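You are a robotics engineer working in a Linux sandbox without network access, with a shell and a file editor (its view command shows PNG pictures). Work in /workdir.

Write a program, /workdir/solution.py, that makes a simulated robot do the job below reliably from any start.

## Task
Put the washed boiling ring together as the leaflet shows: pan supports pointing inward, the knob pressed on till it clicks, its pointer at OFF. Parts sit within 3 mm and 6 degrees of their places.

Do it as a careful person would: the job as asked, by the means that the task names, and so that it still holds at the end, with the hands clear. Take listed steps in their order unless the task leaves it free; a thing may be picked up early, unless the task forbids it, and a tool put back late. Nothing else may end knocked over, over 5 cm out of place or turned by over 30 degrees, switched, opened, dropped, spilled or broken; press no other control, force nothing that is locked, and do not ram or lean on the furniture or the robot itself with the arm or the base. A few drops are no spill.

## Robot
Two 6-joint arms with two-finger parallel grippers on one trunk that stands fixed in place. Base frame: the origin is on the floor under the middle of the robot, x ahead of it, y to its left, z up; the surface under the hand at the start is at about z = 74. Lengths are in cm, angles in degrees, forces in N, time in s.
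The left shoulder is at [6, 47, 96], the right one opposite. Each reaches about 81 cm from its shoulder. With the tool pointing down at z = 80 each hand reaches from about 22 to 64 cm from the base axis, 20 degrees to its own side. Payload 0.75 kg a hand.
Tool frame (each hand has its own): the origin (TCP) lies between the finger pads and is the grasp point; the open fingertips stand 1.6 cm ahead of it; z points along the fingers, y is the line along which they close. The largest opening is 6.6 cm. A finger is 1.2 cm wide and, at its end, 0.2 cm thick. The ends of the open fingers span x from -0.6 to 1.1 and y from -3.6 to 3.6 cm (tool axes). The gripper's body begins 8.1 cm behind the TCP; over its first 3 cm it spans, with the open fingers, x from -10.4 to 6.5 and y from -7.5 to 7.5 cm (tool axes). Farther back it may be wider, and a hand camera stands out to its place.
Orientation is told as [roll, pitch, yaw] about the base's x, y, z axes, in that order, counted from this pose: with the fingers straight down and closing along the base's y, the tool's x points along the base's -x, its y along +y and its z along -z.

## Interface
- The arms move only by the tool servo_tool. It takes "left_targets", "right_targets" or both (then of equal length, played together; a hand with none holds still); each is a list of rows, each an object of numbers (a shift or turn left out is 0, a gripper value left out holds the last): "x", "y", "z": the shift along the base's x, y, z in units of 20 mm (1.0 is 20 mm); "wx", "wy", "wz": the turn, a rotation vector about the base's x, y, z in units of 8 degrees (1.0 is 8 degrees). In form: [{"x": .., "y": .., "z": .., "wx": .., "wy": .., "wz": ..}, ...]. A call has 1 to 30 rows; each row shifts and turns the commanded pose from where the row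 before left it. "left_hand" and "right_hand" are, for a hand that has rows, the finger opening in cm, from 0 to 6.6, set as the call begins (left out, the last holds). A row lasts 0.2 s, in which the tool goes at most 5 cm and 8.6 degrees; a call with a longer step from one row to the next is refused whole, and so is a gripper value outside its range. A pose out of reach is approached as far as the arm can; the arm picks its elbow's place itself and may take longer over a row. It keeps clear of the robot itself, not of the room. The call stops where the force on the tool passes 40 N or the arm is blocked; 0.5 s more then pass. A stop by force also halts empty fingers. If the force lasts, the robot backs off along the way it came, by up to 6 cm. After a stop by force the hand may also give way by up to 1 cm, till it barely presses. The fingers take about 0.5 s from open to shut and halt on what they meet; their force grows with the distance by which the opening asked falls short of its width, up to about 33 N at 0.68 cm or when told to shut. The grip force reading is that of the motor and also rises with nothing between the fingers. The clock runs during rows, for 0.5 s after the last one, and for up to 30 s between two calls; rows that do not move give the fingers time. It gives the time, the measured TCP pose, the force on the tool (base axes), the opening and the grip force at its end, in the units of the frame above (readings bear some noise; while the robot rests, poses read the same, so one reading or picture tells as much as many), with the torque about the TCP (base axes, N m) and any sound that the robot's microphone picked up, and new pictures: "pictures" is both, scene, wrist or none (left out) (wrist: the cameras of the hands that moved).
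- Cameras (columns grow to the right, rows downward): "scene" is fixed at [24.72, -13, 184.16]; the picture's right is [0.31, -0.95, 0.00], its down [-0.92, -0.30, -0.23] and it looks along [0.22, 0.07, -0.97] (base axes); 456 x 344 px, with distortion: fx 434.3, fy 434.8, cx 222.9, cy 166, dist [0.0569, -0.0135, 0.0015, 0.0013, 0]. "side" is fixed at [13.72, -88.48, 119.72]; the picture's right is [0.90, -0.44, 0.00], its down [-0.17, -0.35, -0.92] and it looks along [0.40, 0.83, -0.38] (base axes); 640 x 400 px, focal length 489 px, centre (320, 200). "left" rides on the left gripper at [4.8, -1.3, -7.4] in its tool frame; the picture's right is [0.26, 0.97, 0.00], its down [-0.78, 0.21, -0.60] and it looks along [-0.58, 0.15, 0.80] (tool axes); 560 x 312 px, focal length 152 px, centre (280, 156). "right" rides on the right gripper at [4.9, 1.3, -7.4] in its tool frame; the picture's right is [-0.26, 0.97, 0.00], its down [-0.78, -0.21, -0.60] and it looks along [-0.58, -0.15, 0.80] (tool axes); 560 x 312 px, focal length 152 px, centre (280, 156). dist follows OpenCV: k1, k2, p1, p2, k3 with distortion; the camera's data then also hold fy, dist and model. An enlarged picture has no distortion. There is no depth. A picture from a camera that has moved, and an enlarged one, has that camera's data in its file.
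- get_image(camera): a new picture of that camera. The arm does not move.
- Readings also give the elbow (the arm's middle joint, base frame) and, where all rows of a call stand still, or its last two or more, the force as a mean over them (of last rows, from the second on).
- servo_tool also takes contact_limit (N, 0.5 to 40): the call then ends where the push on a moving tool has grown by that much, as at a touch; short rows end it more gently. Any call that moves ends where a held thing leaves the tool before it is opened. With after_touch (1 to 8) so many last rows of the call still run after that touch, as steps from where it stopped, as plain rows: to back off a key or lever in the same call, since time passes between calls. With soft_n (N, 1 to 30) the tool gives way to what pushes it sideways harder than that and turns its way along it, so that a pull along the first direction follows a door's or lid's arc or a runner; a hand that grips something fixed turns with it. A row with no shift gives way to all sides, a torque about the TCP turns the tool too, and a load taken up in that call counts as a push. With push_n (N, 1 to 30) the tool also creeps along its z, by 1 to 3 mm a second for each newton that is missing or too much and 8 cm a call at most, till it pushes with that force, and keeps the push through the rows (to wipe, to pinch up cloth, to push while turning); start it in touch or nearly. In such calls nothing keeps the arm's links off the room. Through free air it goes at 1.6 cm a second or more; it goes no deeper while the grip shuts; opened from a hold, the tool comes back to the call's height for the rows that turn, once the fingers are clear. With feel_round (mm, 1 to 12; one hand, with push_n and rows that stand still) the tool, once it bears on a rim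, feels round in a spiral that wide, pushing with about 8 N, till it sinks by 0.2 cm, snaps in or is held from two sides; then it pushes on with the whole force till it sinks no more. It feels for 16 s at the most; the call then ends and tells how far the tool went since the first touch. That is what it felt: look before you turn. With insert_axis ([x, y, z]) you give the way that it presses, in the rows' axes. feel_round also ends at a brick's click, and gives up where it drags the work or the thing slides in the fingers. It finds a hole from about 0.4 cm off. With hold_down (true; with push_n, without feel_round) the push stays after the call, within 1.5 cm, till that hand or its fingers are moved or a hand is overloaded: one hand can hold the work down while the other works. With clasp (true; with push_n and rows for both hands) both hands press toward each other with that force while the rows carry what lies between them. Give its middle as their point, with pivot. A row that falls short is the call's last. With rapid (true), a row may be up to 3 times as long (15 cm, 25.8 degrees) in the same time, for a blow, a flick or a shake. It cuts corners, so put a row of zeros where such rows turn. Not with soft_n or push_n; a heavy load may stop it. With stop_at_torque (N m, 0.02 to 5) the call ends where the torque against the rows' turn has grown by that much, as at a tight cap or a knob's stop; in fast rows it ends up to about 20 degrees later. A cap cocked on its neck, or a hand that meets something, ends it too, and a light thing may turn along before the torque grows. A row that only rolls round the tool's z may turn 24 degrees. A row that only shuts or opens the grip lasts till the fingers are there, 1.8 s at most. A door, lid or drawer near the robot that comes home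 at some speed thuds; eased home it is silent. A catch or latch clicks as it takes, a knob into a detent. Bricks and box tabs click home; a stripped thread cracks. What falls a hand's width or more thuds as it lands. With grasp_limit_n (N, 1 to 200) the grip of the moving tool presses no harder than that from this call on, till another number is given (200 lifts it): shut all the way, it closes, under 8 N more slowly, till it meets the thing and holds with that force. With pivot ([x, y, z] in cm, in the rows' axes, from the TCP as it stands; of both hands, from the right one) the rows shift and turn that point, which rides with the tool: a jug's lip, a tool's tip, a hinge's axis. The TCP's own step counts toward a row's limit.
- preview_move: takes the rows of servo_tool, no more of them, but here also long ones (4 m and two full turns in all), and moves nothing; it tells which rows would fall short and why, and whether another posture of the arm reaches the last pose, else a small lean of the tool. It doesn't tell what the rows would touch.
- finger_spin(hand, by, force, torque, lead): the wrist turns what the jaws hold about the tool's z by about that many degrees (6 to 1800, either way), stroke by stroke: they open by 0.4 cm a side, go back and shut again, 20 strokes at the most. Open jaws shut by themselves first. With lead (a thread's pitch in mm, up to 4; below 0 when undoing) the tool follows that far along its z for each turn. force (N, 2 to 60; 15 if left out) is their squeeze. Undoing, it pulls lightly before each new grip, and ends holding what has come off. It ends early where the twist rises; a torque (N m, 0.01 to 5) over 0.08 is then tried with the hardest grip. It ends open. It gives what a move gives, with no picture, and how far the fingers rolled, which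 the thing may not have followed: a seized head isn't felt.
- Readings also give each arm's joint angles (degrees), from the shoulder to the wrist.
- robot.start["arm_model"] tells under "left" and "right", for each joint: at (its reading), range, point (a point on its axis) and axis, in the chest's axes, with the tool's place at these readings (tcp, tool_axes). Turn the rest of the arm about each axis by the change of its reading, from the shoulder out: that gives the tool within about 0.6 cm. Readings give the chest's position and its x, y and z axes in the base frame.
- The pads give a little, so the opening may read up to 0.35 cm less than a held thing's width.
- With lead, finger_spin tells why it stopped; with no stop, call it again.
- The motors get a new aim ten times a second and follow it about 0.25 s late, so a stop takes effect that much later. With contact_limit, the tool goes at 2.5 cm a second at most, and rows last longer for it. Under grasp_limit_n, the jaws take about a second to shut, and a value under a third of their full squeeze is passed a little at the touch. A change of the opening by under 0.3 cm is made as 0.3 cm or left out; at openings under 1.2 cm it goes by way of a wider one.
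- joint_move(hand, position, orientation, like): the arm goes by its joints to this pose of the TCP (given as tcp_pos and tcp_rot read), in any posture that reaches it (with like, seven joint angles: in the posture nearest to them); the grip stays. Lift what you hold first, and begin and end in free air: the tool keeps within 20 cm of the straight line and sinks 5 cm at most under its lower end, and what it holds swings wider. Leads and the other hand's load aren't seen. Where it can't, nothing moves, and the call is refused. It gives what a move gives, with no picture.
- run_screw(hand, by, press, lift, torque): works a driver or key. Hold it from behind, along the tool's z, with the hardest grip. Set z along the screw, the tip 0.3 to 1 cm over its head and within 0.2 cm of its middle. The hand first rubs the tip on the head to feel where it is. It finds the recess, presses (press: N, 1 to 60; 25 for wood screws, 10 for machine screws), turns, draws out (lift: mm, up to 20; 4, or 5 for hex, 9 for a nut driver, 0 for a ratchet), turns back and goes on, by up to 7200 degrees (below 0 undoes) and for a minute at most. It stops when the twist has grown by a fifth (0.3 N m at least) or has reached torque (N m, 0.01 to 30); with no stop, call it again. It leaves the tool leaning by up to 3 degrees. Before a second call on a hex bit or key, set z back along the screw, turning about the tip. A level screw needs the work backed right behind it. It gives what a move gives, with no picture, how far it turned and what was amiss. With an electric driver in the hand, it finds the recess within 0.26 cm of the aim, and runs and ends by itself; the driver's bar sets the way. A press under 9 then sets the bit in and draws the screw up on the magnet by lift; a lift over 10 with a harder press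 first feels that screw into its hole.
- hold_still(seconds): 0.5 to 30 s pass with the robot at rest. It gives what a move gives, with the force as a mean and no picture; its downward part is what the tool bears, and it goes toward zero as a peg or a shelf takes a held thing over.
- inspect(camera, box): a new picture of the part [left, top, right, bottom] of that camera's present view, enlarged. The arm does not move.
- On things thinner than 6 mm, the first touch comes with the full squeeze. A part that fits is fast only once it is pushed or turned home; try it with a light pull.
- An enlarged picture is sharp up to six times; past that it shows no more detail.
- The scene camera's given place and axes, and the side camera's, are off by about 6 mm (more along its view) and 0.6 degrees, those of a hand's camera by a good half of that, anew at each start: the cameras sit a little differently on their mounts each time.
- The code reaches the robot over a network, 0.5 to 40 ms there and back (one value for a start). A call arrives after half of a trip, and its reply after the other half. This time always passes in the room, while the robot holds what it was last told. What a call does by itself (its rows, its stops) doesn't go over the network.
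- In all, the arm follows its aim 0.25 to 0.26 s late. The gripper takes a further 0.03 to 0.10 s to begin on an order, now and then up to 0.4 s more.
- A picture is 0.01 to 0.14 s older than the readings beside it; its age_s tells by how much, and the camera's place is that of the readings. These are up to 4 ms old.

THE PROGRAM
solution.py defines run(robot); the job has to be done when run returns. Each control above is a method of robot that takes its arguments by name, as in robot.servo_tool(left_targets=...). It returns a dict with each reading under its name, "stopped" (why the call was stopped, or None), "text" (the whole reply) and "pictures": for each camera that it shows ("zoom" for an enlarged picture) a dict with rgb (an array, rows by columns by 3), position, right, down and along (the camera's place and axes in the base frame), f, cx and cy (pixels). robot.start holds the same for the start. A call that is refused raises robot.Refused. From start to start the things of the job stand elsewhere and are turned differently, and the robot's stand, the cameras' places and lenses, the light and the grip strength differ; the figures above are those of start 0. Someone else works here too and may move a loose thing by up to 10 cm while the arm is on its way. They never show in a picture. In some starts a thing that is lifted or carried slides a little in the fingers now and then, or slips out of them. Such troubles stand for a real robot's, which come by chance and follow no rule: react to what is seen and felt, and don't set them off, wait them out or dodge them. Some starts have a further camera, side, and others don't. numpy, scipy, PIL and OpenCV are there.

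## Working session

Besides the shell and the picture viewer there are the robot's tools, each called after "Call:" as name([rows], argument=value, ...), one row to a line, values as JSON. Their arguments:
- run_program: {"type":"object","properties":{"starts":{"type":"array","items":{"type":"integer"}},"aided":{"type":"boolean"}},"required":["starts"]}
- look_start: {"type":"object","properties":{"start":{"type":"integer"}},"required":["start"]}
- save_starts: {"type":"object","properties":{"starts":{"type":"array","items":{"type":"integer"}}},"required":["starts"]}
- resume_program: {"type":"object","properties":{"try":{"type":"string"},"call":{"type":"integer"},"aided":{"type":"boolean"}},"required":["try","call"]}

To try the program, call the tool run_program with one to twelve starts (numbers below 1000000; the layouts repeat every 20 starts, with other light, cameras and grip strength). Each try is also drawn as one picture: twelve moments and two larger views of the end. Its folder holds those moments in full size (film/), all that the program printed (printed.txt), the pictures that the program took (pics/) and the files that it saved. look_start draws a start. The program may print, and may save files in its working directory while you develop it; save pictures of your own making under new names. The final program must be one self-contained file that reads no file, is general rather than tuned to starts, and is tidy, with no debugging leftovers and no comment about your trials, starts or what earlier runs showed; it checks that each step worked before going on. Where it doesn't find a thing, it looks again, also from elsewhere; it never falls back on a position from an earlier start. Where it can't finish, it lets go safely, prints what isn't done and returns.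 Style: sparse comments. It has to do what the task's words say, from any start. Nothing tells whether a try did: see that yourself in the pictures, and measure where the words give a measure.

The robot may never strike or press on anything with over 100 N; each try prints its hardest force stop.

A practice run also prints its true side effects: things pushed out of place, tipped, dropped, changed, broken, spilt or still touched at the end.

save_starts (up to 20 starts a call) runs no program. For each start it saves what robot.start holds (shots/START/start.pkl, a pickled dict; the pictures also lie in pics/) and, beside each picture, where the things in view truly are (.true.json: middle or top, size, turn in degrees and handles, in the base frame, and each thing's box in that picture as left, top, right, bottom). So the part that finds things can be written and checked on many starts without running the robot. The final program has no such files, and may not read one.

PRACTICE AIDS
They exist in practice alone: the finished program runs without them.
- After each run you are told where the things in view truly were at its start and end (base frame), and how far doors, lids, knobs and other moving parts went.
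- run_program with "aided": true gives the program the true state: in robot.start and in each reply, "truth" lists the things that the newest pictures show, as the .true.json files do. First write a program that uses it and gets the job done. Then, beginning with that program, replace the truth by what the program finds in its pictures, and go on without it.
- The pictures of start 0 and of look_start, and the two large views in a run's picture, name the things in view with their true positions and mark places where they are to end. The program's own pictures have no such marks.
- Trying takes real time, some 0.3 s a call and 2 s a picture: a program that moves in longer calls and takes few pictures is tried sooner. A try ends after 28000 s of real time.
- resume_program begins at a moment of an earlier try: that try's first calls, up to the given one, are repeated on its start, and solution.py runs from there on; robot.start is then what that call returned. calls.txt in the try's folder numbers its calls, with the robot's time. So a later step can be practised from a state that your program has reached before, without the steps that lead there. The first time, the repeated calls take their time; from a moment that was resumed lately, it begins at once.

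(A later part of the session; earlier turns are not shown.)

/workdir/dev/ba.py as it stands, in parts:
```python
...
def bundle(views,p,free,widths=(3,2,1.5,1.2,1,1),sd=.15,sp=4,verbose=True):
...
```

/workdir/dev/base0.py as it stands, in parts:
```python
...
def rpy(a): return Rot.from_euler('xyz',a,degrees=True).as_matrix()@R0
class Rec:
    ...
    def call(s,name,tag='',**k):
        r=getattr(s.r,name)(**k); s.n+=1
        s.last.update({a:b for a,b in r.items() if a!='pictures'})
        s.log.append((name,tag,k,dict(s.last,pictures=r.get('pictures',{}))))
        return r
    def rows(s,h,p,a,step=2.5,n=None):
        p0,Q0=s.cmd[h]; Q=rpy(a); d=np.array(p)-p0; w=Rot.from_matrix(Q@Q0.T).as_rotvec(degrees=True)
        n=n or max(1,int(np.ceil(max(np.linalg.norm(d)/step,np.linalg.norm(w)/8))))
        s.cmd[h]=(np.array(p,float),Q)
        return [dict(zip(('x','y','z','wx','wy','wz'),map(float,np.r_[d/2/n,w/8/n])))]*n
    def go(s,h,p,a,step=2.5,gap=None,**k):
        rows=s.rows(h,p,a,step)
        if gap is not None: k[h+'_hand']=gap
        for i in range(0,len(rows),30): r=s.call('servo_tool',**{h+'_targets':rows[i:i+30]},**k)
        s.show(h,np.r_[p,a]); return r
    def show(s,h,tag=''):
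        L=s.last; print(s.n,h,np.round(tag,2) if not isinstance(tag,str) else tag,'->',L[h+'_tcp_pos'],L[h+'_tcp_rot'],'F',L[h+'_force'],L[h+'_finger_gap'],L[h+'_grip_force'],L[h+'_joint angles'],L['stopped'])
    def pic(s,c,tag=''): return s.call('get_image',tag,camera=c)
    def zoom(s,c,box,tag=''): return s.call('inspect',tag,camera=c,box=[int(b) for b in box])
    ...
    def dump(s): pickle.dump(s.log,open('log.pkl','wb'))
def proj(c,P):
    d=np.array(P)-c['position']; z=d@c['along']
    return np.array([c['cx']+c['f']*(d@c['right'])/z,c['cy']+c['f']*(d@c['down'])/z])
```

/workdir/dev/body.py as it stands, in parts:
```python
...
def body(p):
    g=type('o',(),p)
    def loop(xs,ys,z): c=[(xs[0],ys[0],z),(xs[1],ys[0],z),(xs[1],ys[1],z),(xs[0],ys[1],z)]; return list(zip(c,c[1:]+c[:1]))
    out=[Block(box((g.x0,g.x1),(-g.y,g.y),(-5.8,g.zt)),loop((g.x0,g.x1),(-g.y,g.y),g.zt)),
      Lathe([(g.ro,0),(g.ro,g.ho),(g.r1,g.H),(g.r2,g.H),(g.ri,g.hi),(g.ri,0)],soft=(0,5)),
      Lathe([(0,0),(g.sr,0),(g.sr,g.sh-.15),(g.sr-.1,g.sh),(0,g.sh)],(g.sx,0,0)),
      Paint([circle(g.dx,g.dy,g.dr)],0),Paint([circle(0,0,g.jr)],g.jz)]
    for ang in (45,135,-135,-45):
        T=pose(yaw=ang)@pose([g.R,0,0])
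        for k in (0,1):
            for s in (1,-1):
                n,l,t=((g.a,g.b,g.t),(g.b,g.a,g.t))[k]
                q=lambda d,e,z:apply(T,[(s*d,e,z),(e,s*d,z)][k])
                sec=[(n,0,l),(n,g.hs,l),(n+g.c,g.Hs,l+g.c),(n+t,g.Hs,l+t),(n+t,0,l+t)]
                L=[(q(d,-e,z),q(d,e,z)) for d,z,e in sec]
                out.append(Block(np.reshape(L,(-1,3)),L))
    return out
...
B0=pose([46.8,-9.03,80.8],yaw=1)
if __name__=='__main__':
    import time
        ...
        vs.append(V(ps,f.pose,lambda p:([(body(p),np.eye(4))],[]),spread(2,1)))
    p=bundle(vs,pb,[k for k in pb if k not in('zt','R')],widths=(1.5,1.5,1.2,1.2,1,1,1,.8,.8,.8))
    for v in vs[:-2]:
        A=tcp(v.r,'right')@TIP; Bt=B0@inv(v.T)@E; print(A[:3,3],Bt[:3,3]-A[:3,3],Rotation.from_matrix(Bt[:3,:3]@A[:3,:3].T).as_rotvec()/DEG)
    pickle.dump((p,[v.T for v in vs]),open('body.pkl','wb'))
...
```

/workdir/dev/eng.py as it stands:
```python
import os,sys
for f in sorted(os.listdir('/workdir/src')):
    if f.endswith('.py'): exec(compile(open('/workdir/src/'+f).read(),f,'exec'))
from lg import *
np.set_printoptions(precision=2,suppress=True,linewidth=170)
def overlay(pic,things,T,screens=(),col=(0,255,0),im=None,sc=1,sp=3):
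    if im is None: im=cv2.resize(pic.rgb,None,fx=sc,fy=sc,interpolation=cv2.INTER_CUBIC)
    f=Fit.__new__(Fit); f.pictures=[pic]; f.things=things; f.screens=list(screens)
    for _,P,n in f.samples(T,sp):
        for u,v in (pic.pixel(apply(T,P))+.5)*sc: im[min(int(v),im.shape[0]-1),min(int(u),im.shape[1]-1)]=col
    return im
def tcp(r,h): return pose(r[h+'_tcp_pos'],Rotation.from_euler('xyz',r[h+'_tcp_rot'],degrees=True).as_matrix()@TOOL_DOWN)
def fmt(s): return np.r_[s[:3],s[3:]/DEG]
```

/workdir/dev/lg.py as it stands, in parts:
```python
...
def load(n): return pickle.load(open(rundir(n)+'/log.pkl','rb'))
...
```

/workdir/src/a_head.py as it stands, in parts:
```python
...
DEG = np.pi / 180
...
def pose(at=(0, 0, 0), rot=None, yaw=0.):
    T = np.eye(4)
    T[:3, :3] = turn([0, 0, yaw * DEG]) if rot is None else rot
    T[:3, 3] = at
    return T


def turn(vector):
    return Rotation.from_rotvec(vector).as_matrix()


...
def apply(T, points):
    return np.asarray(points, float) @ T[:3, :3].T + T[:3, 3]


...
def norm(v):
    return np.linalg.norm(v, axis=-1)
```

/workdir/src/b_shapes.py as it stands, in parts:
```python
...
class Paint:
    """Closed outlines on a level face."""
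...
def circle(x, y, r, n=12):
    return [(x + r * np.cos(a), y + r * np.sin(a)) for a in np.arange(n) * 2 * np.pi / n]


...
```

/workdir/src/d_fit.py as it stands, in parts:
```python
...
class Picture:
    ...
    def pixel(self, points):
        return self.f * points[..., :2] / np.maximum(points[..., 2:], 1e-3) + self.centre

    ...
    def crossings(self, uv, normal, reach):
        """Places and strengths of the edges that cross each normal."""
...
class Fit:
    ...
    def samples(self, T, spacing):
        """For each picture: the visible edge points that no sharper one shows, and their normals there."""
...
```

View /workdir/v/a.png

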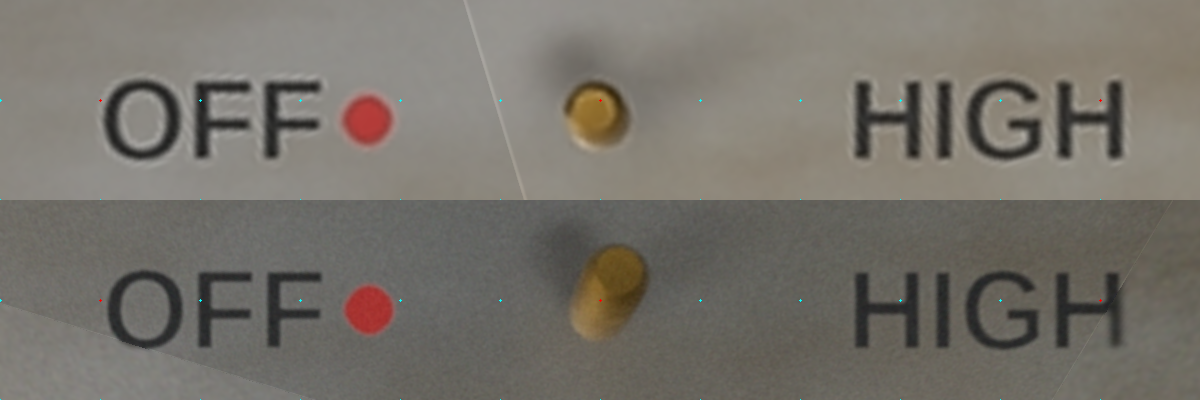

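```bash
cd /workdir/dev; python3 - <<'EOF'
s=open('body.py').read()
s=s.replace("    for ang in (45,135","""    out[3:4]=[Paint([circle(g.dx,g.dy,g.dr),circle(g.dx,g.oy,.385),circle(g.dx,g.oy,.28)]+[[(g.dx+a,y+b) for a,b in((-.37,-.055),(-.37,.055),(.37,.055),(.37,-.055))] for y in (g.fy,g.fy-.69,g.hy,g.hy-.52,g.hy-.82,g.hy-2.04,g.hy-2.56)],g.dz)]
    for ang in (45,135""")
s=s.replace("jr=.36)","jr=.36,oy=4.55,fy=3.965,hy=-2.595,dz=0.)")
s=s.replace("    p=bundle(vs,pb,","""    pickle.dump([v.T for v in vs],open('T.pkl','wb'))
    def score(vs,p):
        out=[]
        for v in vs:
            f=Fit.__new__(Fit); f.pictures=v.pics; f.things,f.screens=v.build(p); t=[]
            for q,P,n in f.samples(v.T,3):
                pl,pw=q.crossings(q.pixel(apply(v.T,P)),n,3); t.append((pw*np.exp(-.5*(pl/.8)**2)).max(1))
            out.append(np.concatenate(t).mean())
        return np.round([np.mean(out[:-2]),out[-2],out[-1]],4)
    import sys
    fs,dc=float(sys.argv[1]),float(sys.argv[2])
    for v in vs[:-2]:
        for q in v.pics: q.f*=fs; q.centre=q.centre+dc
    p=bundle(vs,pb,""").replace("widths=(1.5,1.5,1.2","widths=(3,2,2,1.5,1.5,1.2")
s=s[:s.index("    for v in vs[:-2]:\n        A=")]+"    print(fs,dc,score(vs,p))\n"
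open('body.py','w').write(s)
EOF
(python3 body.py 1 0 | tail -2; python3 body.py 1.01 0 | tail -1 ) > /tmp/o1 & (python3 body.py .99 0 | tail -1;  python3 body.py 1 .5 | tail -1) > /tmp/o2; wait; cat /tmp/o1 /tmp/o2
```

```text
x0=-19.041(3) x1=13.043(5) y=13.046(3) ro=3.238(2) ho=1.726(4) r1=2.938(2) H=2.051(3) r2=2.228(2) ri=2.153(3) hi=1.866(5) a=2.605(2) b=1.086(1) t=0.412(2) c=0.192(2) Hs=0.921(2) hs=0.599(3) sx=-15.910(4) sr=0.293(2) sh=1.499(8) dy=2.314(5) dx=-15.914(3) dr=0.234(4) jz=0.055(18) jr=0.361(7) oy=4.555(4) fy=3.956(3) hy=-2.599(3) dz=0.050(3)
1.0 0.0 [0.56 0.75 0.58]
1.01 0.0 [0.56 0.75 0.57]
0.99 0.0 [0.55 0.74 0.58]
1.0 0.5 [0.56 0.74 0.58]
```

```bash
cd /workdir; cat dev/base0.py - > solution.py <<'EOF'
def run(robot):
    s=Rec(robot); T={}
    for t in robot.start['truth']: T.setdefault(t['name'],[]).append(t)
    B=np.array(T['boiling ring body'][0]['centre'])
    def look(h,t,tag):
        s.call('hold_still',seconds=.5)
        p=s.pic(h,tag)['pictures'][h]
        for x in (0,280): s.zoom(h,[x,0,x+280,156],tag)
        if t is not None:
            u,v=proj(p,t['centre']); d=np.linalg.norm(p['position']-t['centre']); k=np.clip(d/t['size'][0]*1.3,1.5,6); w,hh=280/k,156/k
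            u=np.clip(u,w,560-w); v=np.clip(v,hh,312-hh); s.zoom(h,[u-w,v-hh,u+w,v+hh],tag)
    try:
        s.go('left',[25,55,105],[0,0,0]); s.go('right',[15,-68,110],[0,0,-20])
        s.pic('scene','clear')
        for c in ('scene','side'):
            if c not in robot.start['pictures']: continue
            sc=robot.start['pictures'][c]; H,W=sc['rgb'].shape[:2]
            for t in robot.start['truth']:
                u,v=proj(sc,t['centre']); d=np.linalg.norm(sc['position']-t['centre']); h=max(H/12,sc['f']*max(t['size'])*.6/d); w=h*W/H
                if not(0<u<W and 0<v<H): continue
                u=np.clip(u,w,W-w); v=np.clip(v,h,H-h); s.zoom(c,[u-w,v-h,u+w,v+h],t['name'])
        for h,names in (('right',['large flame crown','pan support','gas knob','burner cover ring']),('left',['drip dish','burner head','small flame crown','burner cap'])):
            s.go(h,[35,-30 if h=='right' else 45,100],[0,0,0])
            for n in names:
                for t in T.get(n,[])[:2]:
                    c=np.array(t['centre'])
                    for dx,dy,z,yaw in ((3,0,89,0),(-8,0,87,0),(0,5,88,-60 if h=='right' else 60)):
                        s.go(h,[c[0]+dx,c[1]+dy*(1 if h=='right' else -1),z],[0,0,yaw]); look(h,t,n)
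            for d,yaw in (([2,0,92],0),([2,0,88],-70),([2,0,88],70),([-10,8,88],-30),([10,-8,90],0),([-10,-8,88],0)):
                if h=='left': d=[d[0],d[1]+6,d[2]]
                s.go(h,[B[0]+d[0],B[1]+d[1],d[2]],[0,0,yaw]); look(h,None,'b')
            s.go(h,[35,-30 if h=='right' else 45,100],[0,0,0])
            if h=='right': s.go('right',[15,-68,110],[0,0,-20])
    finally: s.dump()
EOF
```

```text
(no output)
```

Call:
run_program(starts=[0,5,12], aided=true)

```text
start 0: the program ran to its end; ended at 161 s after 254 calls; force stops 0; side effects: none; picture: runs/007_start0/film.png
truly, at the start (base frame, cm): boiling ring body middle [44.8, -9.1, 78.5], turned -89.0 degrees; pan support middle [28.4, -41.1, 78.1], turned -100.0 degrees; pan support middle [38.0, -41.7, 78.1], turned -81.0 degrees; pan support middle [47.1, -38.2, 78.1], turned -98.0 degrees; pan support middle [67.6, -39.5, 78.1], turned -84.0 degrees; drip dish middle [37.2, 25.7, 74.9], turned -109.0 degrees; burner head middle [57.1, 15.7, 76.5], turned -91.0 degrees; large flame crown middle [33.5, -29.4, 75.1], turned -89.0 degrees; burner cover ring middle [58.0, -31.0, 74.4], turned -86.0 degrees; small flame crown middle [59.5, 26.3, 75.7], turned -118.0 degrees; burner cap middle [68.3, 26.9, 74.8], turned -84.0 degrees; gas knob middle [47.7, -28.0, 75.1], turned -88.0 degrees
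truly, at the end (base frame, cm): boiling ring body middle [44.8, -9.1, 78.5], turned -89.0 degrees; pan support middle [28.4, -41.1, 78.1], turned -100.0 degrees; pan support middle [38.0, -41.7, 78.1], turned -81.0 degrees; pan support middle [47.1, -38.2, 78.1], turned -98.0 degrees; pan support middle [67.6, -39.5, 78.1], turned -84.0 degrees; drip dish middle [37.2, 25.7, 74.9], turned -109.0 degrees; burner head middle [57.1, 15.7, 76.5], turned -91.0 degrees; large flame crown middle [33.5, -29.4, 75.1], turned -89.0 degrees; burner cover ring middle [58.0, -31.0, 74.4], turned -86.0 degrees; small flame crown middle [59.5, 26.3, 75.7], turned -118.0 degrees; burner cap middle [68.3, 26.9, 74.8], turned -84.0 degrees; gas knob middle [47.7, -28.0, 75.1], turned -88.0 degrees
 88.84] [-0.5, -0.1, 8.4] F [-7.7, 3.0, 0.4] 6.6 0.0 [30.8, 63.9, 0.0, 16.6, 0.4, 99.2, 39.2] None
176 left [49.1 15.7 87.   0.   0.   0. ] -> [45.82, 16.65, 86.01] [0.4, 0.8, 8.2] F [9.3, -6.9, -1.6] 6.6 0.0 [37.2, 35.9, 0.0, 75.3, 0.4, 69.7, 45.3] None
182 left [57.1 10.7 88.   0.   0.  60. ] -> [53.67, 11.61, 87.75] [-0.1, -0.5, 67.6] F [-7.0, 4.6, 0.1] 6.6 0.1 [36.7, 65.2, 0.0, 16.1, -0.5, 98.7, 104.2] None
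188 left [62.5 26.3 89.   0.   0.   0. ] -> [59.0, 27.36, 87.16] [0.4, 1.9, 8.6] F [4.2, -1.3, -3.4] 6.6 0.1 [20.1, 51.9, 0.0, 43.3, 0.6, 86.7, 28.6] None
194 left [51.5 26.3 87.   0.   0.   0. ] -> [48.07, 27.44, 85.92] [0.3, 1.5, 8.2] F [9.0, -4.4, -2.8] 6.6 0.0 [24.7, 29.6, 0.0, 86.7, 0.6, 65.2, 32.6] None
200 left [59.5 21.3 88.   0.   0.  60. ] -> [56.04, 22.52, 87.65] [0.1, -0.6, 67.9] F [-12.0, 6.1, -0.8] 6.6 0.1 [26.3, 47.2, 0.0, 51.1, -0.5, 81.7, 94.2] None
206 left [71.3 26.9 89.   0.   0.   0. ] -> [60.99, 24.69, 87.91] [0.1, -0.2, 43.3] F [-4.7, 0.8, 1.1] 6.6 0.0 [22.1, 66.1, 0.0, 14.0, -0.2, 100.0, 65.3] None
212 left [60.3 26.9 87.   0.   0.   0. ] -> [49.91, 24.85, 85.08] [1.2, 0.2, 43.0] F [11.4, -5.5, -3.0] 6.6 0.1 [26.8, 35.1, 0.0, 78.6, -0.2, 67.5, 69.8] None
218 left [68.3 21.9 88.   0.   0.  60. ] -> [57.95, 19.98, 86.85] [0.1, -1.5, 103.0] F [-13.4, 6.5, -0.8] 6.6 0.1 [27.8, 59.8, 0.0, 28.6, -1.0, 92.7, 130.8] None
224 left [46.8 -3.1 92.   0.   0.   0. ] -> [40.2, -0.6, 89.92] [0.7, -1.0, 53.8] F [-3.4, 5.7, 0.2] 6.6 0.1 [54.6, 63.2, 0.0, 15.9, -0.7, 101.9, 108.2] None
229 left [ 46.8  -3.1  88.    0.    0.  -70. ] -> [40.02, -0.48, 84.97] [0.5, 1.5, -16.3] F [8.0, -11.1, -1.0] 6.6 0.0 [54.2, 59.9, 0.0, 32.0, 0.5, 89.7, 37.9] None
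234 left [46.8 -3.1 88.   0.   0.  70. ] -> [40.39, -0.51, 86.31] [-0.8, -1.7, 120.8] F [-2.8, 4.6, 0.8] 6.6 0.1 [54.4, 61.7, 0.0, 25.7, -1.0, 94.1, 175.2] None
239 left [ 34.8   4.9  88.    0.    0.  -30. ] -> [28.42, 7.62, 85.72] [1.0, -0.3, 21.2] F [4.8, -8.3, -3.6] 6.6 0.1 [60.5, 27.7, 0.0, 90.4, -0.4, 62.9, 81.9] None
244 left [ 54.8 -11.1  90.    0.    0.    0. ] -> [40.02, -1.67, 87.16] [0.4, -0.6, 38.3] F [-3.5, 4.4, 1.3] 6.6 0.0 [55.2, 66.5, 0.0, 14.6, -0.5, 99.4, 93.4] None
249 left [ 34.8 -11.1  88.    0.    0.    0. ] -> [20.1, -1.55, 84.46] [1.1, -1.2, 38.4] F [4.3, -12.5, -1.8] 6.6 0.0 [74.1, 38.4, 0.0, 73.9, -0.7, 69.2, 112.7] None
254 left [ 35  45 100   0   0   0] -> [20.24, 53.97, 97.81] [-0.8, 0.3, 38.6] F [-3.1, -1.7, -3.6] 6.6 0.0 [-27.1, -37.6, 0.0, 138.4, 0.9, 79.4, 11.3] None

start 5: the program ran to its end; ended at 151 s after 254 calls; force stops 0; side effects: none; picture: runs/007_start5/film.png
truly, at the start (base frame, cm): boiling ring body middle [49.9, 1.1, 78.5], turned -91.0 degrees; pan support middle [29.2, -31.8, 78.1], turned -77.0 degrees; pan support middle [43.7, -30.0, 78.1], turned -91.0 degrees; pan support middle [49.1, -31.7, 78.1], turned -90.0 degrees; pan support middle [66.5, -25.2, 78.1], turned -117.0 degrees; drip dish middle [36.9, 29.8, 74.9], turned 3.0 degrees; burner head middle [54.7, 22.1, 76.5], turned -92.0 degrees; large flame crown middle [34.1, -19.8, 75.1], turned -86.0 degrees; burner cover ring middle [55.4, -20.0, 74.4], turned -93.0 degrees; small flame crown middle [64.8, 20.7, 75.7], turned 100.0 degrees; burner cap middle [57.3, 39.4, 74.8], turned 85.0 degrees; gas knob middle [44.2, -19.7, 75.1], turned -81.0 degrees
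truly, at the end (base frame, cm): boiling ring body middle [49.9, 1.1, 78.5], turned -91.0 degrees; pan support middle [29.2, -31.8, 78.1], turned -77.0 degrees; pan support middle [43.7, -30.0, 78.1], turned -91.0 degrees; pan support middle [49.1, -31.7, 78.1], turned -90.0 degrees; pan support middle [66.5, -25.2, 78.1], turned -117.0 degrees; drip dish middle [36.9, 29.8, 74.9], turned 3.0 degrees; burner head middle [54.7, 22.1, 76.5], turned -92.0 degrees; large flame crown middle [34.1, -19.8, 75.1], turned -86.0 degrees; burner cover ring middle [55.4, -20.0, 74.4], turned -93.0 degrees; small flame crown middle [64.8, 20.7, 75.7], turned 100.0 degrees; burner cap middle [57.3, 39.4, 74.8], turned 85.0 degrees; gas knob middle [44.2, -19.7, 75.1], turned -81.0 degrees
1, 88.58] [-0.3, 0.2, 0.2] F [-13.1, 6.5, -1.2] 6.59 0.0 [25.5, 51.7, 0.0, 40.9, 0.4, 87.5, 25.7] None
176 left [46.7 22.1 87.   0.   0.   0. ] -> [46.52, 22.23, 85.97] [0.3, 1.1, 0.0] F [9.0, -4.7, -1.5] 6.59 0.2 [31.3, 31.3, 0.0, 83.6, 0.3, 66.3, 31.1] None
182 left [54.7 17.1 88.   0.   0.  60. ] -> [54.46, 17.3, 87.63] [0.3, -0.5, 59.8] F [-12.0, 7.3, -0.8] 6.59 0.1 [31.7, 50.9, 0.0, 44.2, -0.4, 85.2, 91.4] None
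188 left [67.8 20.7 89.   0.   0.   0. ] -> [57.93, 18.27, 87.8] [0.4, -0.4, 44.2] F [-4.5, 2.6, 1.1] 6.59 0.0 [29.1, 66.4, 0.0, 13.6, -0.5, 100.3, 73.2] None
194 left [56.8 20.7 87.   0.   0.   0. ] -> [46.8, 18.2, 84.88] [1.4, -0.2, 43.9] F [10.4, -6.7, -1.8] 6.59 0.0 [35.4, 36.8, 0.0, 76.0, -0.4, 68.5, 79.4] None
200 left [64.8 15.7 88.   0.   0.  60. ] -> [54.64, 13.17, 86.65] [0.0, -1.4, 102.1] F [-3.0, 2.5, 0.4] 6.59 0.1 [35.2, 66.7, 0.0, 15.2, -1.0, 99.1, 137.1] None
206 left [60.3 39.4 89.   0.   0.   0. ] -> [49.97, 36.85, 87.1] [0.9, 0.4, 43.1] F [9.3, -2.6, -1.4] 6.59 0.1 [13.0, 26.1, 0.0, 90.1, -0.1, 64.8, 56.1] None
212 left [49.3 39.4 87.   0.   0.   0. ] -> [39.27, 37.03, 85.85] [0.5, 0.2, 43.0] F [6.5, -2.6, -1.9] 6.59 0.1 [16.8, 10.6, 0.0, 117.7, -0.1, 52.3, 59.8] None
218 left [57.3 34.4 88.   0.   0.  60. ] -> [47.0, 32.18, 86.97] [-0.3, -1.0, 102.5] F [-6.9, 2.9, -0.3] 6.59 0.1 [20.3, 23.2, 0.0, 95.1, -1.1, 61.8, 123.3] None
224 left [51.9  7.1 92.   0.   0.   0. ] -> [41.69, 4.87, 90.74] [0.0, -0.8, 42.8] F [-8.2, 9.5, -0.3] 6.59 0.0 [50.0, 44.6, 0.0, 50.1, -0.8, 85.3, 92.8] None
229 left [ 51.9   7.1  88.    0.    0.  -70. ] -> [41.73, 4.64, 86.84] [-0.4, -0.1, -27.3] F [2.2, -3.0, 2.2] 6.59 0.1 [49.7, 46.5, 0.0, 54.1, 0.3, 79.2, 22.3] None
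234 left [51.9  7.1 88.   0.   0.  70. ] -> [41.86, 4.91, 86.72] [-0.5, -1.8, 112.6] F [-4.6, 5.4, 0.4] 6.59 0.0 [49.9, 48.0, 0.0, 51.6, -1.0, 82.0, 162.6] None
239 left [ 39.9  15.1  88.    0.    0.  -30. ] -> [29.95, 12.9, 86.26] [1.0, 0.1, 13.0] F [5.7, -6.9, -2.0] 6.59 0.0 [55.1, 21.1, 0.0, 100.2, -0.3, 59.6, 68.1] None
244 left [59.9 -0.9 90.   0.   0.   0. ] -> [44.02, 1.45, 87.9] [0.1, -0.6, 33.7] F [-6.2, 6.2, 0.7] 6.59 0.0 [50.3, 64.7, 0.0, 16.7, -0.5, 98.6, 83.9] None
249 left [39.9 -0.9 88.   0.   0.   0. ] -> [23.88, 1.9, 85.23] [1.4, -0.9, 33.8] F [5.2, -10.7, -2.0] 6.59 0.0 [68.6, 34.0, 0.0, 80.4, -0.6, 67.2, 102.6] None
254 left [ 35  45 100   0   0   0] -> [19.05, 47.18, 98.37] [-0.3, 0.0, 33.9] F [0.6, 0.1, -3.9] 6.59 0.1 [-1.2, -44.6, 0.0, 140.7, 0.3, 83.8, 32.6] None

start 12: the program ran to its end; ended at 155 s after 254 calls; force stops 1, the hardest at 40 N; side effects: none; picture: runs/007_start12/film.png
truly, at the start (base frame, cm): boiling ring body middle [46.5, 21.5, 78.5], turned -90.0 degrees; pan support middle [30.5, -12.0, 78.1], turned -91.0 degrees; pan support middle [34.7, -12.5, 78.1], turned -92.0 degrees; pan support middle [45.8, -12.1, 78.1], turned -100.0 degrees; pan support middle [70.2, -6.9, 78.1], turned -84.0 degrees; drip dish middle [38.4, 54.9, 74.9], turned -89.0 degrees; burner head middle [55.3, 43.3, 76.5], turned -102.0 degrees; large flame crown middle [32.4, 1.0, 75.1], turned -93.0 degrees; burner cover ring middle [60.9, -2.6, 74.4], turned -87.0 degrees; small flame crown middle [40.5, 40.6, 75.7], turned 45.0 degrees; burner cap middle [67.9, 52.9, 74.8], turned -110.0 degrees; gas knob middle [48.5, 2.0, 75.1], turned -116.0 degrees
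truly, at the end (base frame, cm): boiling ring body middle [46.5, 21.5, 78.5], turned -90.0 degrees; pan support middle [30.5, -12.0, 78.1], turned -91.0 degrees; pan support middle [34.7, -12.5, 78.1], turned -92.0 degrees; pan support middle [45.8, -12.1, 78.1], turned -100.0 degrees; pan support middle [70.2, -6.9, 78.1], turned -84.0 degrees; drip dish middle [38.4, 54.9, 74.9], turned -89.0 degrees; burner head middle [55.3, 43.3, 76.5], turned -102.0 degrees; large flame crown middle [32.4, 1.0, 75.1], turned -93.0 degrees; burner cover ring middle [60.9, -2.6, 74.4], turned -87.0 degrees; small flame crown middle [40.5, 40.6, 75.7], turned 45.0 degrees; burner cap middle [67.9, 52.9, 74.8], turned -110.0 degrees; gas knob middle [48.5, 2.0, 75.1], turned -116.0 degrees
7.87, 43.67, 88.45] [-0.2, 0.1, 0.5] F [-10.7, 0.7, -0.4] 6.61 0.0 [3.6, 37.6, 0.0, 67.3, 0.2, 75.2, 4.0] None
176 left [47.3 43.3 87.   0.   0.   0. ] -> [47.15, 43.62, 86.29] [-0.2, 1.0, 0.1] F [9.7, -1.1, -3.4] 6.61 0.0 [4.6, 20.6, 0.0, 101.0, 0.3, 59.4, 4.5] None
182 left [55.3 38.3 88.   0.   0.  60. ] -> [54.95, 38.51, 87.38] [0.7, -0.5, 59.9] F [-9.6, 2.5, -0.5] 6.61 0.1 [10.1, 33.8, 0.0, 76.1, -0.7, 70.6, 70.2] None
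188 left [43.5 40.6 89.   0.   0.   0. ] -> [43.47, 40.55, 88.21] [0.2, 0.7, -0.1] F [8.7, -1.1, -0.4] 6.61 0.0 [9.8, 13.3, 0.0, 108.1, -0.1, 59.4, 9.7] None
194 left [32.5 40.6 87.   0.   0.   0. ] -> [32.5, 40.71, 86.7] [0.1, 0.3, 0.1] F [5.7, -0.7, -1.0] 6.61 0.1 [13.3, -2.6, 0.0, 133.3, 0.0, 49.6, 13.3] None
200 left [40.5 35.6 88.   0.   0.  60. ] -> [40.13, 36.02, 87.71] [0.8, -0.4, 60.1] F [-6.5, 2.0, 0.2] 6.61 0.1 [18.2, 10.3, 0.0, 113.6, -0.6, 56.8, 78.6] None
206 left [70.9 52.9 89.   0.   0.   0. ] -> [65.13, 49.8, 88.07] [0.0, 0.3, 11.0] F [-9.9, -0.8, 0.6] 6.61 0.0 [-2.7, 64.3, 0.0, 17.3, 0.1, 98.7, 8.3] None
212 left [59.9 52.9 87.   0.   0.   0. ] -> [53.99, 49.79, 85.29] [0.1, 1.3, 11.0] F [11.8, 0.1, -1.8] 6.61 0.0 [-3.3, 33.0, 0.0, 82.0, 0.1, 66.3, 7.6] None
218 left [67.9 47.9 88.   0.   0.  60. ] -> [62.04, 44.96, 86.92] [0.8, -0.4, 70.8] F [-14.2, 1.3, -0.9] 6.61 0.1 [2.3, 49.2, 0.0, 48.9, -0.6, 82.6, 73.1] None
224 left [48.5 27.5 92.   0.   0.   0. ] -> [42.88, 24.73, 90.61] [0.9, 0.5, 11.1] F [8.5, -5.7, -0.5] 6.61 0.1 [31.3, 19.8, 0.0, 93.0, -0.4, 68.3, 42.5] None
229 left [ 48.5  27.5  88.    0.    0.  -70. ] -> [42.81, 24.51, 87.7] [-0.4, -0.5, -59.1] F [0.6, -0.9, 3.0] 6.61 0.0 [31.1, 21.6, 0.0, 96.4, 0.6, 61.9, -28.3] None
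234 left [48.5 27.5 88.   0.   0.  70. ] -> [42.7, 24.89, 87.34] [0.4, -1.2, 80.7] F [-5.9, 4.5, 0.0] 6.61 0.1 [31.5, 22.0, 0.0, 96.4, -1.0, 62.4, 112.7] None
239 left [ 36.5  35.5  88.    0.    0.  -30. ] -> [30.8, 32.74, 87.36] [0.0, 0.4, -18.7] F [4.7, -4.6, -1.8] 6.61 0.0 [29.8, -1.1, 0.0, 129.9, 0.1, 51.7, 11.0] None
244 left [56.5 19.5 90.   0.   0.   0. ] -> [50.87, 16.96, 89.04] [0.3, -0.1, 11.2] F [-10.8, 7.2, -0.7] 6.61 0.0 [33.9, 42.0, 0.0, 58.2, -0.3, 80.0, 45.1] None
249 left [36.5 19.5 88.   0.   0.   0. ] -> [31.14, 16.89, 86.8] [1.1, -0.1, 11.1] F [6.3, -6.6, -2.2] 6.61 0.0 [50.5, 16.7, 0.0, 106.1, -0.7, 58.1, 61.9] None
254 left [ 35  45 100   0   0   0] -> [29.42, 42.08, 99.21] [0.4, 0.2, 11.1] F [2.4, -0.6, -2.6] 6.61 0.0 [12.0, -20.8, 0.0, 124.3, -0.3, 76.9, 23.1] None
```

```bash
cd /workdir/dev; grep -v None ../runs/007_start12/printed.txt | head; sed -i "s/def rundir(n): return .*/def rundir(n): return glob.glob(f'\/workdir\/runs\/{n}')[0] if isinstance(n,str) else glob.glob(f'\/workdir\/runs\/{int(n):03d}_*')[0]/" lg.py
python3 - <<'EOF'
from eng import *
for s in (0,3,7):
  d=pickle.load(open(f'/workdir/shots/{s}/start.pkl','rb'))
  for h in('left','right'):
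    m=d['arm_model'][h]; P=np.array(m['point']); A=np.array(m['axis']); q=np.array(m['at'])*DEG
    # unwind to zero
    T=np.eye(4); Z=[]
    for j in (0,1,3,4,5,6):
        Z.append((apply(T,P[j]),T[:3,:3]@A[j])); R=turn(-q[j]*Z[-1][1]/norm(Z[-1][1])); T=pose(Z[-1][0]-R@Z[-1][0],R)@T
    if s==0: print(h,np.array([np.r_[a,b] for a,b in Z]),(T@pose(m['tcp'],np.array(m['tool_axes']).T))[:3])
    else: print(h,Z[2][0],Z[4][0],apply(T,m['tcp']))
EOF
```

```text
150 right [ 15 -68 110   0   0 -20] -> [15.85, -77.33, 104.83] [2.3, 0.2, -14.4] F [-0.2, 0.0, 3.6] 6.61 0.0 [-72.7, -6.2, 0.0, 99.4, 1.0, 88.9, -58.4] stopped in row 15 (right hand): the force on the tool passed its limit at 40 N (the readings are from after the stop); the commanded pose is now the measured one
left [[ 6.   47.   -4.8   0.    0.   -1.  ]
 [ 6.   47.   -0.    0.    1.    0.  ]
 [11.96 47.   30.    0.    1.    0.  ]
 [11.96 47.   50.   -0.    0.   -1.  ]
 [11.96 47.   60.    0.    1.    0.  ]
 [11.96 46.99 70.47 -0.    0.   -1.  ]] [[ 1.    0.   -0.   11.95]
 [-0.    1.   -0.   46.99]
 [ 0.   -0.    1.   79.97]]
right [[  6.   -47.    -4.81   0.     0.     1.  ]
 [  6.   -47.     0.     0.     1.     0.  ]
 [ 11.95 -47.    30.     0.     1.     0.  ]
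 [ 11.95 -47.    50.    -0.     0.     1.  ]
 [ 11.95 -47.    60.    -0.     1.     0.  ]
 [ 11.95 -47.01  70.48   0.     0.     1.  ]] [[  1.    -0.    -0.    11.95]
 [  0.     1.     0.   -47.  ]
 [  0.     0.     1.    79.98]]
left [11.96 47.   30.  ] [11.95 47.   59.99] [11.94 47.   79.96]
right [ 11.95 -47.    29.99] [ 11.95 -47.    60.  ] [ 11.95 -47.    79.97]
left [11.96 47.   30.  ] [11.96 47.   60.  ] [11.95 47.   79.98]
right [ 11.95 -47.    30.  ] [ 11.96 -46.99  60.  ] [ 11.95 -47.    79.99]
```

```bash
cd /workdir/src; cat > e_kin.py <<'EOF'

# ---------------------------------------------------------------- kinematics

UPPER_ARM, FOREARM, HAND = np.array([5.96, 30.]), 30., 19.98
SIDE = {'left': 1, 'right': -1}
LIMITS = np.array([[-175, -104, 2, -175, -105, -175], [175, 70, 178, 175, 126, 175]]) * DEG
AXES = np.array([UP, [0, 1, 0], [0, 1, 0], UP, [0, 1, 0], UP])


def shoulder(hand):
    return np.array([6., 47. * SIDE[hand], 96.])


def forward(hand, q):
    """The tool's pose and its Jacobian (base axes); every joint counts right-handed."""
    links = [0 * UP, 0 * UP, [UPPER_ARM[0], 0, UPPER_ARM[1]], FOREARM * UP, 0 * UP, 0 * UP]
    T, points, axes = pose(shoulder(hand)), [], []
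    for link, axis, angle in zip(links, AXES, q):
        T = T @ pose(link, turn(axis * angle))
        points.append(T[:3, 3])
        axes.append(T[:3, :3] @ axis)
    T = T @ pose(HAND * UP)
    return T, np.c_[np.cross(axes, T[:3, 3] - points), axes].T


def joints(hand, T):
    """Joint angles for tool poses (..., 4, 4), and how many cm the wrist could go farther."""
    wrist = T[..., :3, 3] - HAND * T[..., :3, 2] - shoulder(hand)
    upper, lean = norm(UPPER_ARM), np.arctan2(*UPPER_ARM)
    r, z, d = norm(wrist[..., :2]), wrist[..., 2], norm(wrist)
    bend = np.arccos(np.clip((d * d - upper ** 2 - FOREARM ** 2) / (2 * upper * FOREARM), -1, 1))
    q0 = np.arctan2(wrist[..., 1], wrist[..., 0])
    q1 = np.arctan2(r, z) - np.arctan2(FOREARM * np.sin(bend), upper + FOREARM * np.cos(bend)) - lean
    q2 = bend + lean
    arm = turn(q0[..., None] * UP) @ turn((q1 + q2)[..., None] * AXES[1])
    M = np.swapaxes(arm, -1, -2) @ T[..., :3, :3]
    q = np.stack([q0, q1, q2, np.arctan2(M[..., 1, 2], M[..., 0, 2]), np.arccos(M[..., 2, 2].clip(-1, 1)),
                  np.arctan2(M[..., 2, 1], -M[..., 2, 0])], -1)
    lowest = LIMITS[1, 1] + lean
    low = FOREARM - np.hypot(r - upper * np.sin(lowest), z - upper * np.cos(lowest))
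    return q, np.where(np.arctan2(r, z) > lowest, low, upper + FOREARM - d)

EOF
cd ../dev; cat > lag.py <<'EOF'
from eng import *
def qread(r,h): return np.array(r[h+'_joint angles'])[[0,1,3,4,5,6]]*np.array([-SIDE[h],1,1,-SIDE[h],1,-SIDE[h]])*DEG
def replay(n,h):
    L=load(n); C=tcp(L[0][3],h); out=[]; qc=joints(h,C)[0]
    for name,tag,k,r in L[1:]:
        if name=='servo_tool' and h+'_targets' in k:
            for w in k[h+'_targets']:
                C=pose(C[:3,3]+2*np.array([w.get(a,0) for a in 'xyz']),turn(np.array([w.get('w'+a,0) for a in 'xyz'])*8*DEG)@C[:3,:3])
            q,m=joints(h,C)
            if m<0.5 or r['stopped']: break
            qm=joints(h,tcp(r,h))[0]; J=forward(h,qm)[1]; F=np.r_[np.array(r[h+'_force'])/100,r[h+'_wrist_torque']]
            out.append((np.r_[q-qc]/DEG,(q-qm)/DEG,J.T@F,qm/DEG,(qm-qread(r,h))/DEG)); qc=q
    return out
if __name__=='__main__':
  for o in replay('007_start5','right')[:24]: print(np.round(o[0]).astype(int),o[1],o[2])
  O=sum([replay(n,h) for n in ('007_start5','007_start0','007_start12',4,5,6) for h in ('left','right')],[])
  lag=np.array([o[1] for o in O]); tau=np.array([o[2] for o in O]); print(len(O),np.std([o[4] for o in O],0))
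  for j in range(6): c=np.polyfit(tau[:,j],lag[:,j],1); print(j,c,np.std(lag[:,j]-np.polyval(c,tau[:,j])),lag[:,j].std())
EOF
python3 lag.py; python3 -c "
import cv2,glob,numpy as np
f=sorted(glob.glob('/workdir/runs/007_start12/film/*')); print(f[6:9])
a=cv2.imread('/workdir/runs/007_start12/pics/000_side.png'); b=cv2.imread(f[8]); print(b.shape)
cv2.imwrite('/workdir/v/a.png',np.hstack([a,cv2.resize(b,(b.shape[1]*400//b.shape[0],400))]))"
```

```text
[-128  -41   38    0    3 -107] [ 0.78 -0.34  0.96 -1.09 -1.94  0.71] [-0.08  0.2   1.88 -0.18  1.18  0.01]
[ 97  21  -1   0 -20  77] [ 0.56  0.64 -0.17 -0.8  -0.83  0.61] [0.25 0.37 1.94 0.19 1.27 0.01]
[ 11  21  -5   0 -15  11] [ 0.44  1.   -1.46 -0.71  0.34  0.97] [ 0.09  0.69  2.37 -0.02  1.47 -0.04]
[ 12 -10  19   0  -9  12] [ 0.23  0.3  -0.62 -0.68  0.04  0.74] [ 0.19  0.52 -1.39  0.16 -0.95  0.02]
[ -5  13 -22   0   9  55] [-0.39  0.98 -1.27  0.75  0.38 -0.24] [ 0.39  0.74  2.31  0.15  1.11 -0.02]
[-19 -21  28   0  -7 -79] [ 0.35  0.09 -0.23 -0.95 -0.22  0.69] [-0.15 -0.27 -2.65 -0.13 -1.51 -0.03]
[ 15 -13  19   0  -6  15] [ 0.45  0.66  0.11 -0.92 -0.77  1.04] [-0.3   0.02 -1.18 -0.11 -0.62  0.02]
[ -4  15 -19   0   4  56] [-0.62  1.36 -0.92  0.8  -0.27 -0.59] [ 0.26  0.21  1.93  0.03  0.97 -0.07]
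[-18  21 -33   0  12 -78] [ 0.48  1.02 -1.28 -0.96  0.5   0.78] [-0.02  0.24  1.79 -0.12  1.03 -0.03]
[  7 -14  26   0 -12   7] [ 0.53 -0.06 -0.15 -0.97 -0.15  1.2 ] [-0.31  0.31 -2.11 -0.19 -1.34 -0.01]
[  0  14 -24   0  10  60] [-0.    0.82 -1.46  0.45  1.04  0.19] [ 0.09  0.02  1.9  -0.07  1.17 -0.05]
[  3  10 -18   0   9 -57] [ 0.43  0.59 -1.2  -0.53  0.58  0.3 ] [ 0.37  0.53  2.44  0.06  1.55 -0.04]
[  9 -14  27   0 -13   9] [ 0.68 -0.68 -0.64 -0.61  0.57  1.01] [-0.33 -0.   -2.6  -0.19 -1.6  -0.04]
[ -2  15 -28   0  13  58] [-0.19  0.84 -2.03  0.58  1.39  0.11] [0.11 0.62 2.54 0.12 1.6  0.01]
107 [0.04 0.04 0.07 0.05 0.06 0.08]
0 [-0.16  0.08] 0.44963116916687074 0.451169057124741
1 [0.16 0.22] 0.6643294011982934 0.6747938311206948
2 [-0.2  -0.53] 0.8611234575335259 0.9644050962257286
3 [ 0.79 -0.08] 0.6648041593201592 0.6723208619086968
4 [ 0.06 -0.05] 0.9595414403620692 0.9638034465351789
5 [-5.34  0.08] 0.6305014620325124 0.6560213783054754
['/workdir/runs/007_start12/film/06_84s.png', '/workdir/runs/007_start12/film/07_95s.png', '/workdir/runs/007_start12/film/08_107s.png']
(400, 640, 3)
```

View /workdir/v/a.png

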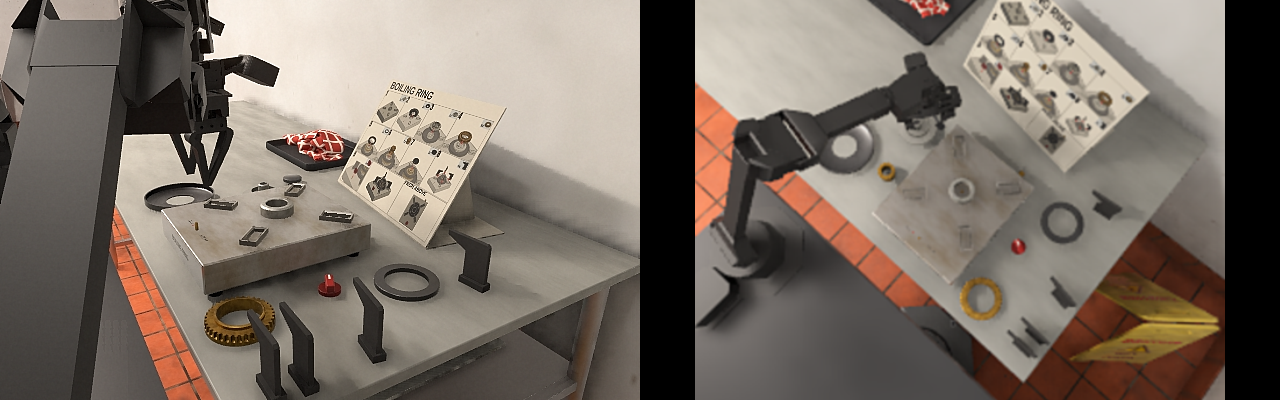

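```bash
cd /workdir; cat dev/base0.py src/a_head.py src/e_kin.py - > solution.py <<'EOF'
np.set_printoptions(precision=2,suppress=True,linewidth=170)
def run(robot):
    s=Rec(robot); h='right'
    def T(): return pose(s.last[h+'_tcp_pos'],rpy(s.last[h+'_tcp_rot']))
    def C(): return pose(*s.cmd[h])
    def rep(t): print(t,'t',s.last['time'],'err',T()[:3,3]-C()[:3,3],'lag',(joints(h,C())[0]-joints(h,T())[0])/DEG,'F',s.last[h+'_force'])
    def mv(p,a,n=None,extra=0): s.call('servo_tool',right_targets=s.rows(h,p,a,n=n)+[{}]*extra)
    try:
        P=np.array([44,-12,92.]); A=[0,-12,0]
        mv(P,A); rep('arrive')
        for t in (.5,1,2,4,8): s.call('hold_still',seconds=t); rep('hold')
        for ax in range(3):
            for d in (1,1,1,1,-1,-1,-1,-1):
                P=P+np.eye(3)[ax]*d*.4; mv(P,A,2,1); rep(f'step {ax} {d}')
        for k in range(3):
            P=P+[[2,1,-3],[-3,-2,1],[1,2,2]][k]; mv(P,A); rep('jump'); G=P.copy(); 
            for i in range(5):
                P=P+(G-T()[:3,3]); mv(P,A,2,1); print('   int',T()[:3,3]-G)
            P=G
    finally: s.dump()
EOF
```

```text
(no output)
```

Call:
run_program(starts=[0])

```text
start 0: the program ran to its end; ended at 68 s after 48 calls; force stops 0; side effects: none; picture: runs/008_start0/film.png
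truly, at the start (base frame, cm): boiling ring body middle [44.8, -9.1, 78.5], turned -89.0 degrees; pan support middle [28.4, -41.1, 78.1], turned -100.0 degrees; pan support middle [38.0, -41.7, 78.1], turned -81.0 degrees; pan support middle [47.1, -38.2, 78.1], turned -98.0 degrees; pan support middle [67.6, -39.5, 78.1], turned -84.0 degrees; drip dish middle [37.2, 25.7, 74.9], turned -109.0 degrees; burner head middle [57.1, 15.7, 76.5], turned -91.0 degrees; large flame crown middle [33.5, -29.4, 75.1], turned -89.0 degrees; burner cover ring middle [58.0, -31.0, 74.4], turned -86.0 degrees; small flame crown middle [59.5, 26.3, 75.7], turned -118.0 degrees; burner cap middle [68.3, 26.9, 74.8], turned -84.0 degrees; gas knob middle [47.7, -28.0, 75.1], turned -88.0 degrees
truly, at the end (base frame, cm): boiling ring body middle [44.8, -9.1, 78.5], turned -89.0 degrees; pan support middle [28.4, -41.1, 78.1], turned -100.0 degrees; pan support middle [38.0, -41.7, 78.1], turned -81.0 degrees; pan support middle [47.1, -38.2, 78.1], turned -98.0 degrees; pan support middle [67.6, -39.5, 78.1], turned -84.0 degrees; drip dish middle [37.2, 25.7, 74.9], turned -109.0 degrees; burner head middle [57.1, 15.7, 76.5], turned -91.0 degrees; large flame crown middle [33.5, -29.4, 75.1], turned -89.0 degrees; burner cover ring middle [58.0, -31.0, 74.4], turned -86.0 degrees; small flame crown middle [59.5, 26.3, 75.7], turned -118.0 degrees; burner cap middle [68.3, 26.9, 74.8], turned -84.0 degrees; gas knob middle [47.7, -28.0, 75.1], turned -88.0 degrees; boiling ring leaflet middle [80.9, -3.2, 87.3], turned -93.0 degrees
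tep 0 -1 t 28.4 err [-0.13 -0.22 -1.09] lag [ 0.14 -0.92 -0.47 -0.2   0.18  0.32] F [8.9, 9.7, -0.6]
step 0 -1 t 29.5 err [-0.06 -0.28 -1.1 ] lag [ 0.25 -0.95 -0.44 -0.21  0.19  0.32] F [9.4, 9.2, 0.6]
step 1 1 t 30.6 err [-0.29 -0.4  -1.06] lag [ 0.16 -0.33 -1.43 -0.18  0.68  0.27] F [-0.5, -0.3, -3.0]
step 1 1 t 31.8 err [-0.23 -0.34 -0.54] lag [ 0.15  0.18 -1.3  -0.17  0.61  0.24] F [-4.5, -6.0, -2.9]
step 1 1 t 32.9 err [-0.16 -0.33 -0.09] lag [ 0.19  0.69 -1.33 -0.15  0.69  0.24] F [-5.9, -7.2, -0.8]
step 1 1 t 34.1 err [-0.23 -0.34 -0.12] lag [ 0.17  0.76 -1.51 -0.24  0.74  0.34] F [-6.9, -8.2, -1.8]
step 1 -1 t 35.2 err [-0.25  0.01 -0.22] lag [-0.15  0.15 -0.67 -0.14  0.39  0.02] F [0.8, 1.0, 1.1]
step 1 -1 t 36.4 err [-0.25  0.03 -0.61] lag [-0.16 -0.37 -0.5  -0.15  0.31 -0.04] F [5.9, 7.2, -0.1]
step 1 -1 t 37.5 err [-0.26  0.02 -1.07] lag [-0.19 -0.94 -0.41 -0.07  0.29 -0.16] F [8.6, 8.7, -1.2]
step 1 -1 t 38.7 err [-0.29 -0.08 -1.1 ] lag [-0.13 -0.86 -0.6  -0.09  0.28 -0.01] F [8.9, 9.5, -0.9]
step 2 1 t 39.8 err [-0.31 -0.08 -1.28] lag [-0.18 -0.88 -0.95  0.02  0.69 -0.16] F [4.1, 6.9, -3.1]
step 2 1 t 41.0 err [-0.44 -0.24 -1.52] lag [-0.18 -0.89 -1.37  0.07  0.65 -0.03] F [0.6, -0.1, -4.9]
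step 2 1 t 42.1 err [-0.41 -0.26 -1.57] lag [-0.13 -1.   -1.27  0.05  0.53  0.02] F [0.4, 0.6, -5.1]
step 2 1 t 43.2 err [-0.34 -0.22 -1.47] lag [-0.14 -0.93 -1.21  0.13  0.6   0.  ] F [0.0, -0.5, -5.3]
step 2 -1 t 44.4 err [-0.27 -0.14 -0.98] lag [-0.11 -0.67 -0.7   0.03  0.21  0.17] F [7.4, 8.8, 0.5]
step 2 -1 t 45.5 err [-0.18 -0.04 -0.65] lag [-0.12 -0.5  -0.38  0.03  0.15  0.23] F [6.1, 6.0, 0.6]
step 2 -1 t 46.7 err [-0.18  0.   -0.42] lag [-0.15 -0.25 -0.37  0.03  0.16  0.24] F [5.0, 6.9, 2.1]
step 2 -1 t 47.8 err [-0.21 -0.06 -0.3 ] lag [-0.11 -0.03 -0.51 -0.04  0.15  0.22] F [5.0, 4.3, 1.4]
jump t 48.8 err [-0.51 -0.39 -0.12] lag [-0.07  0.9  -1.77 -0.05  0.38 -0.07] F [-7.0, -6.9, 0.7]
   int [0.09 0.21 0.05]
   int [0.18 0.18 0.05]
   int [-0.07 -0.1  -0.51]
   int [-0.17 -0.2  -0.47]
   int [0.09 0.04 0.38]
jump t 55.4 err [-0.04 -0.26 -0.91] lag [ 0.26 -0.9  -0.22 -0.23  0.06  0.4 ] F [8.6, 7.6, -0.3]
   int [-0.33 -0.28 -0.55]
   int [0.03 0.02 0.37]
   int [0.06 0.06 0.41]
   int [0.21 0.28 0.45]
   int [-0.12 -0.02 -0.41]
jump t 62.1 err [-0.32 -0.35 -0.09] lag [-0.01  0.89 -1.68  0.1   0.73  0.03] F [-7.3, -8.0, -1.6]
   int [0.04 0.03 0.05]
   int [0.05 0.05 0.07]
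   int [0.06 0.05 0.07]
   int [0.07 0.07 0.06]
   int [ 0.01  0.01 -0.14]
```

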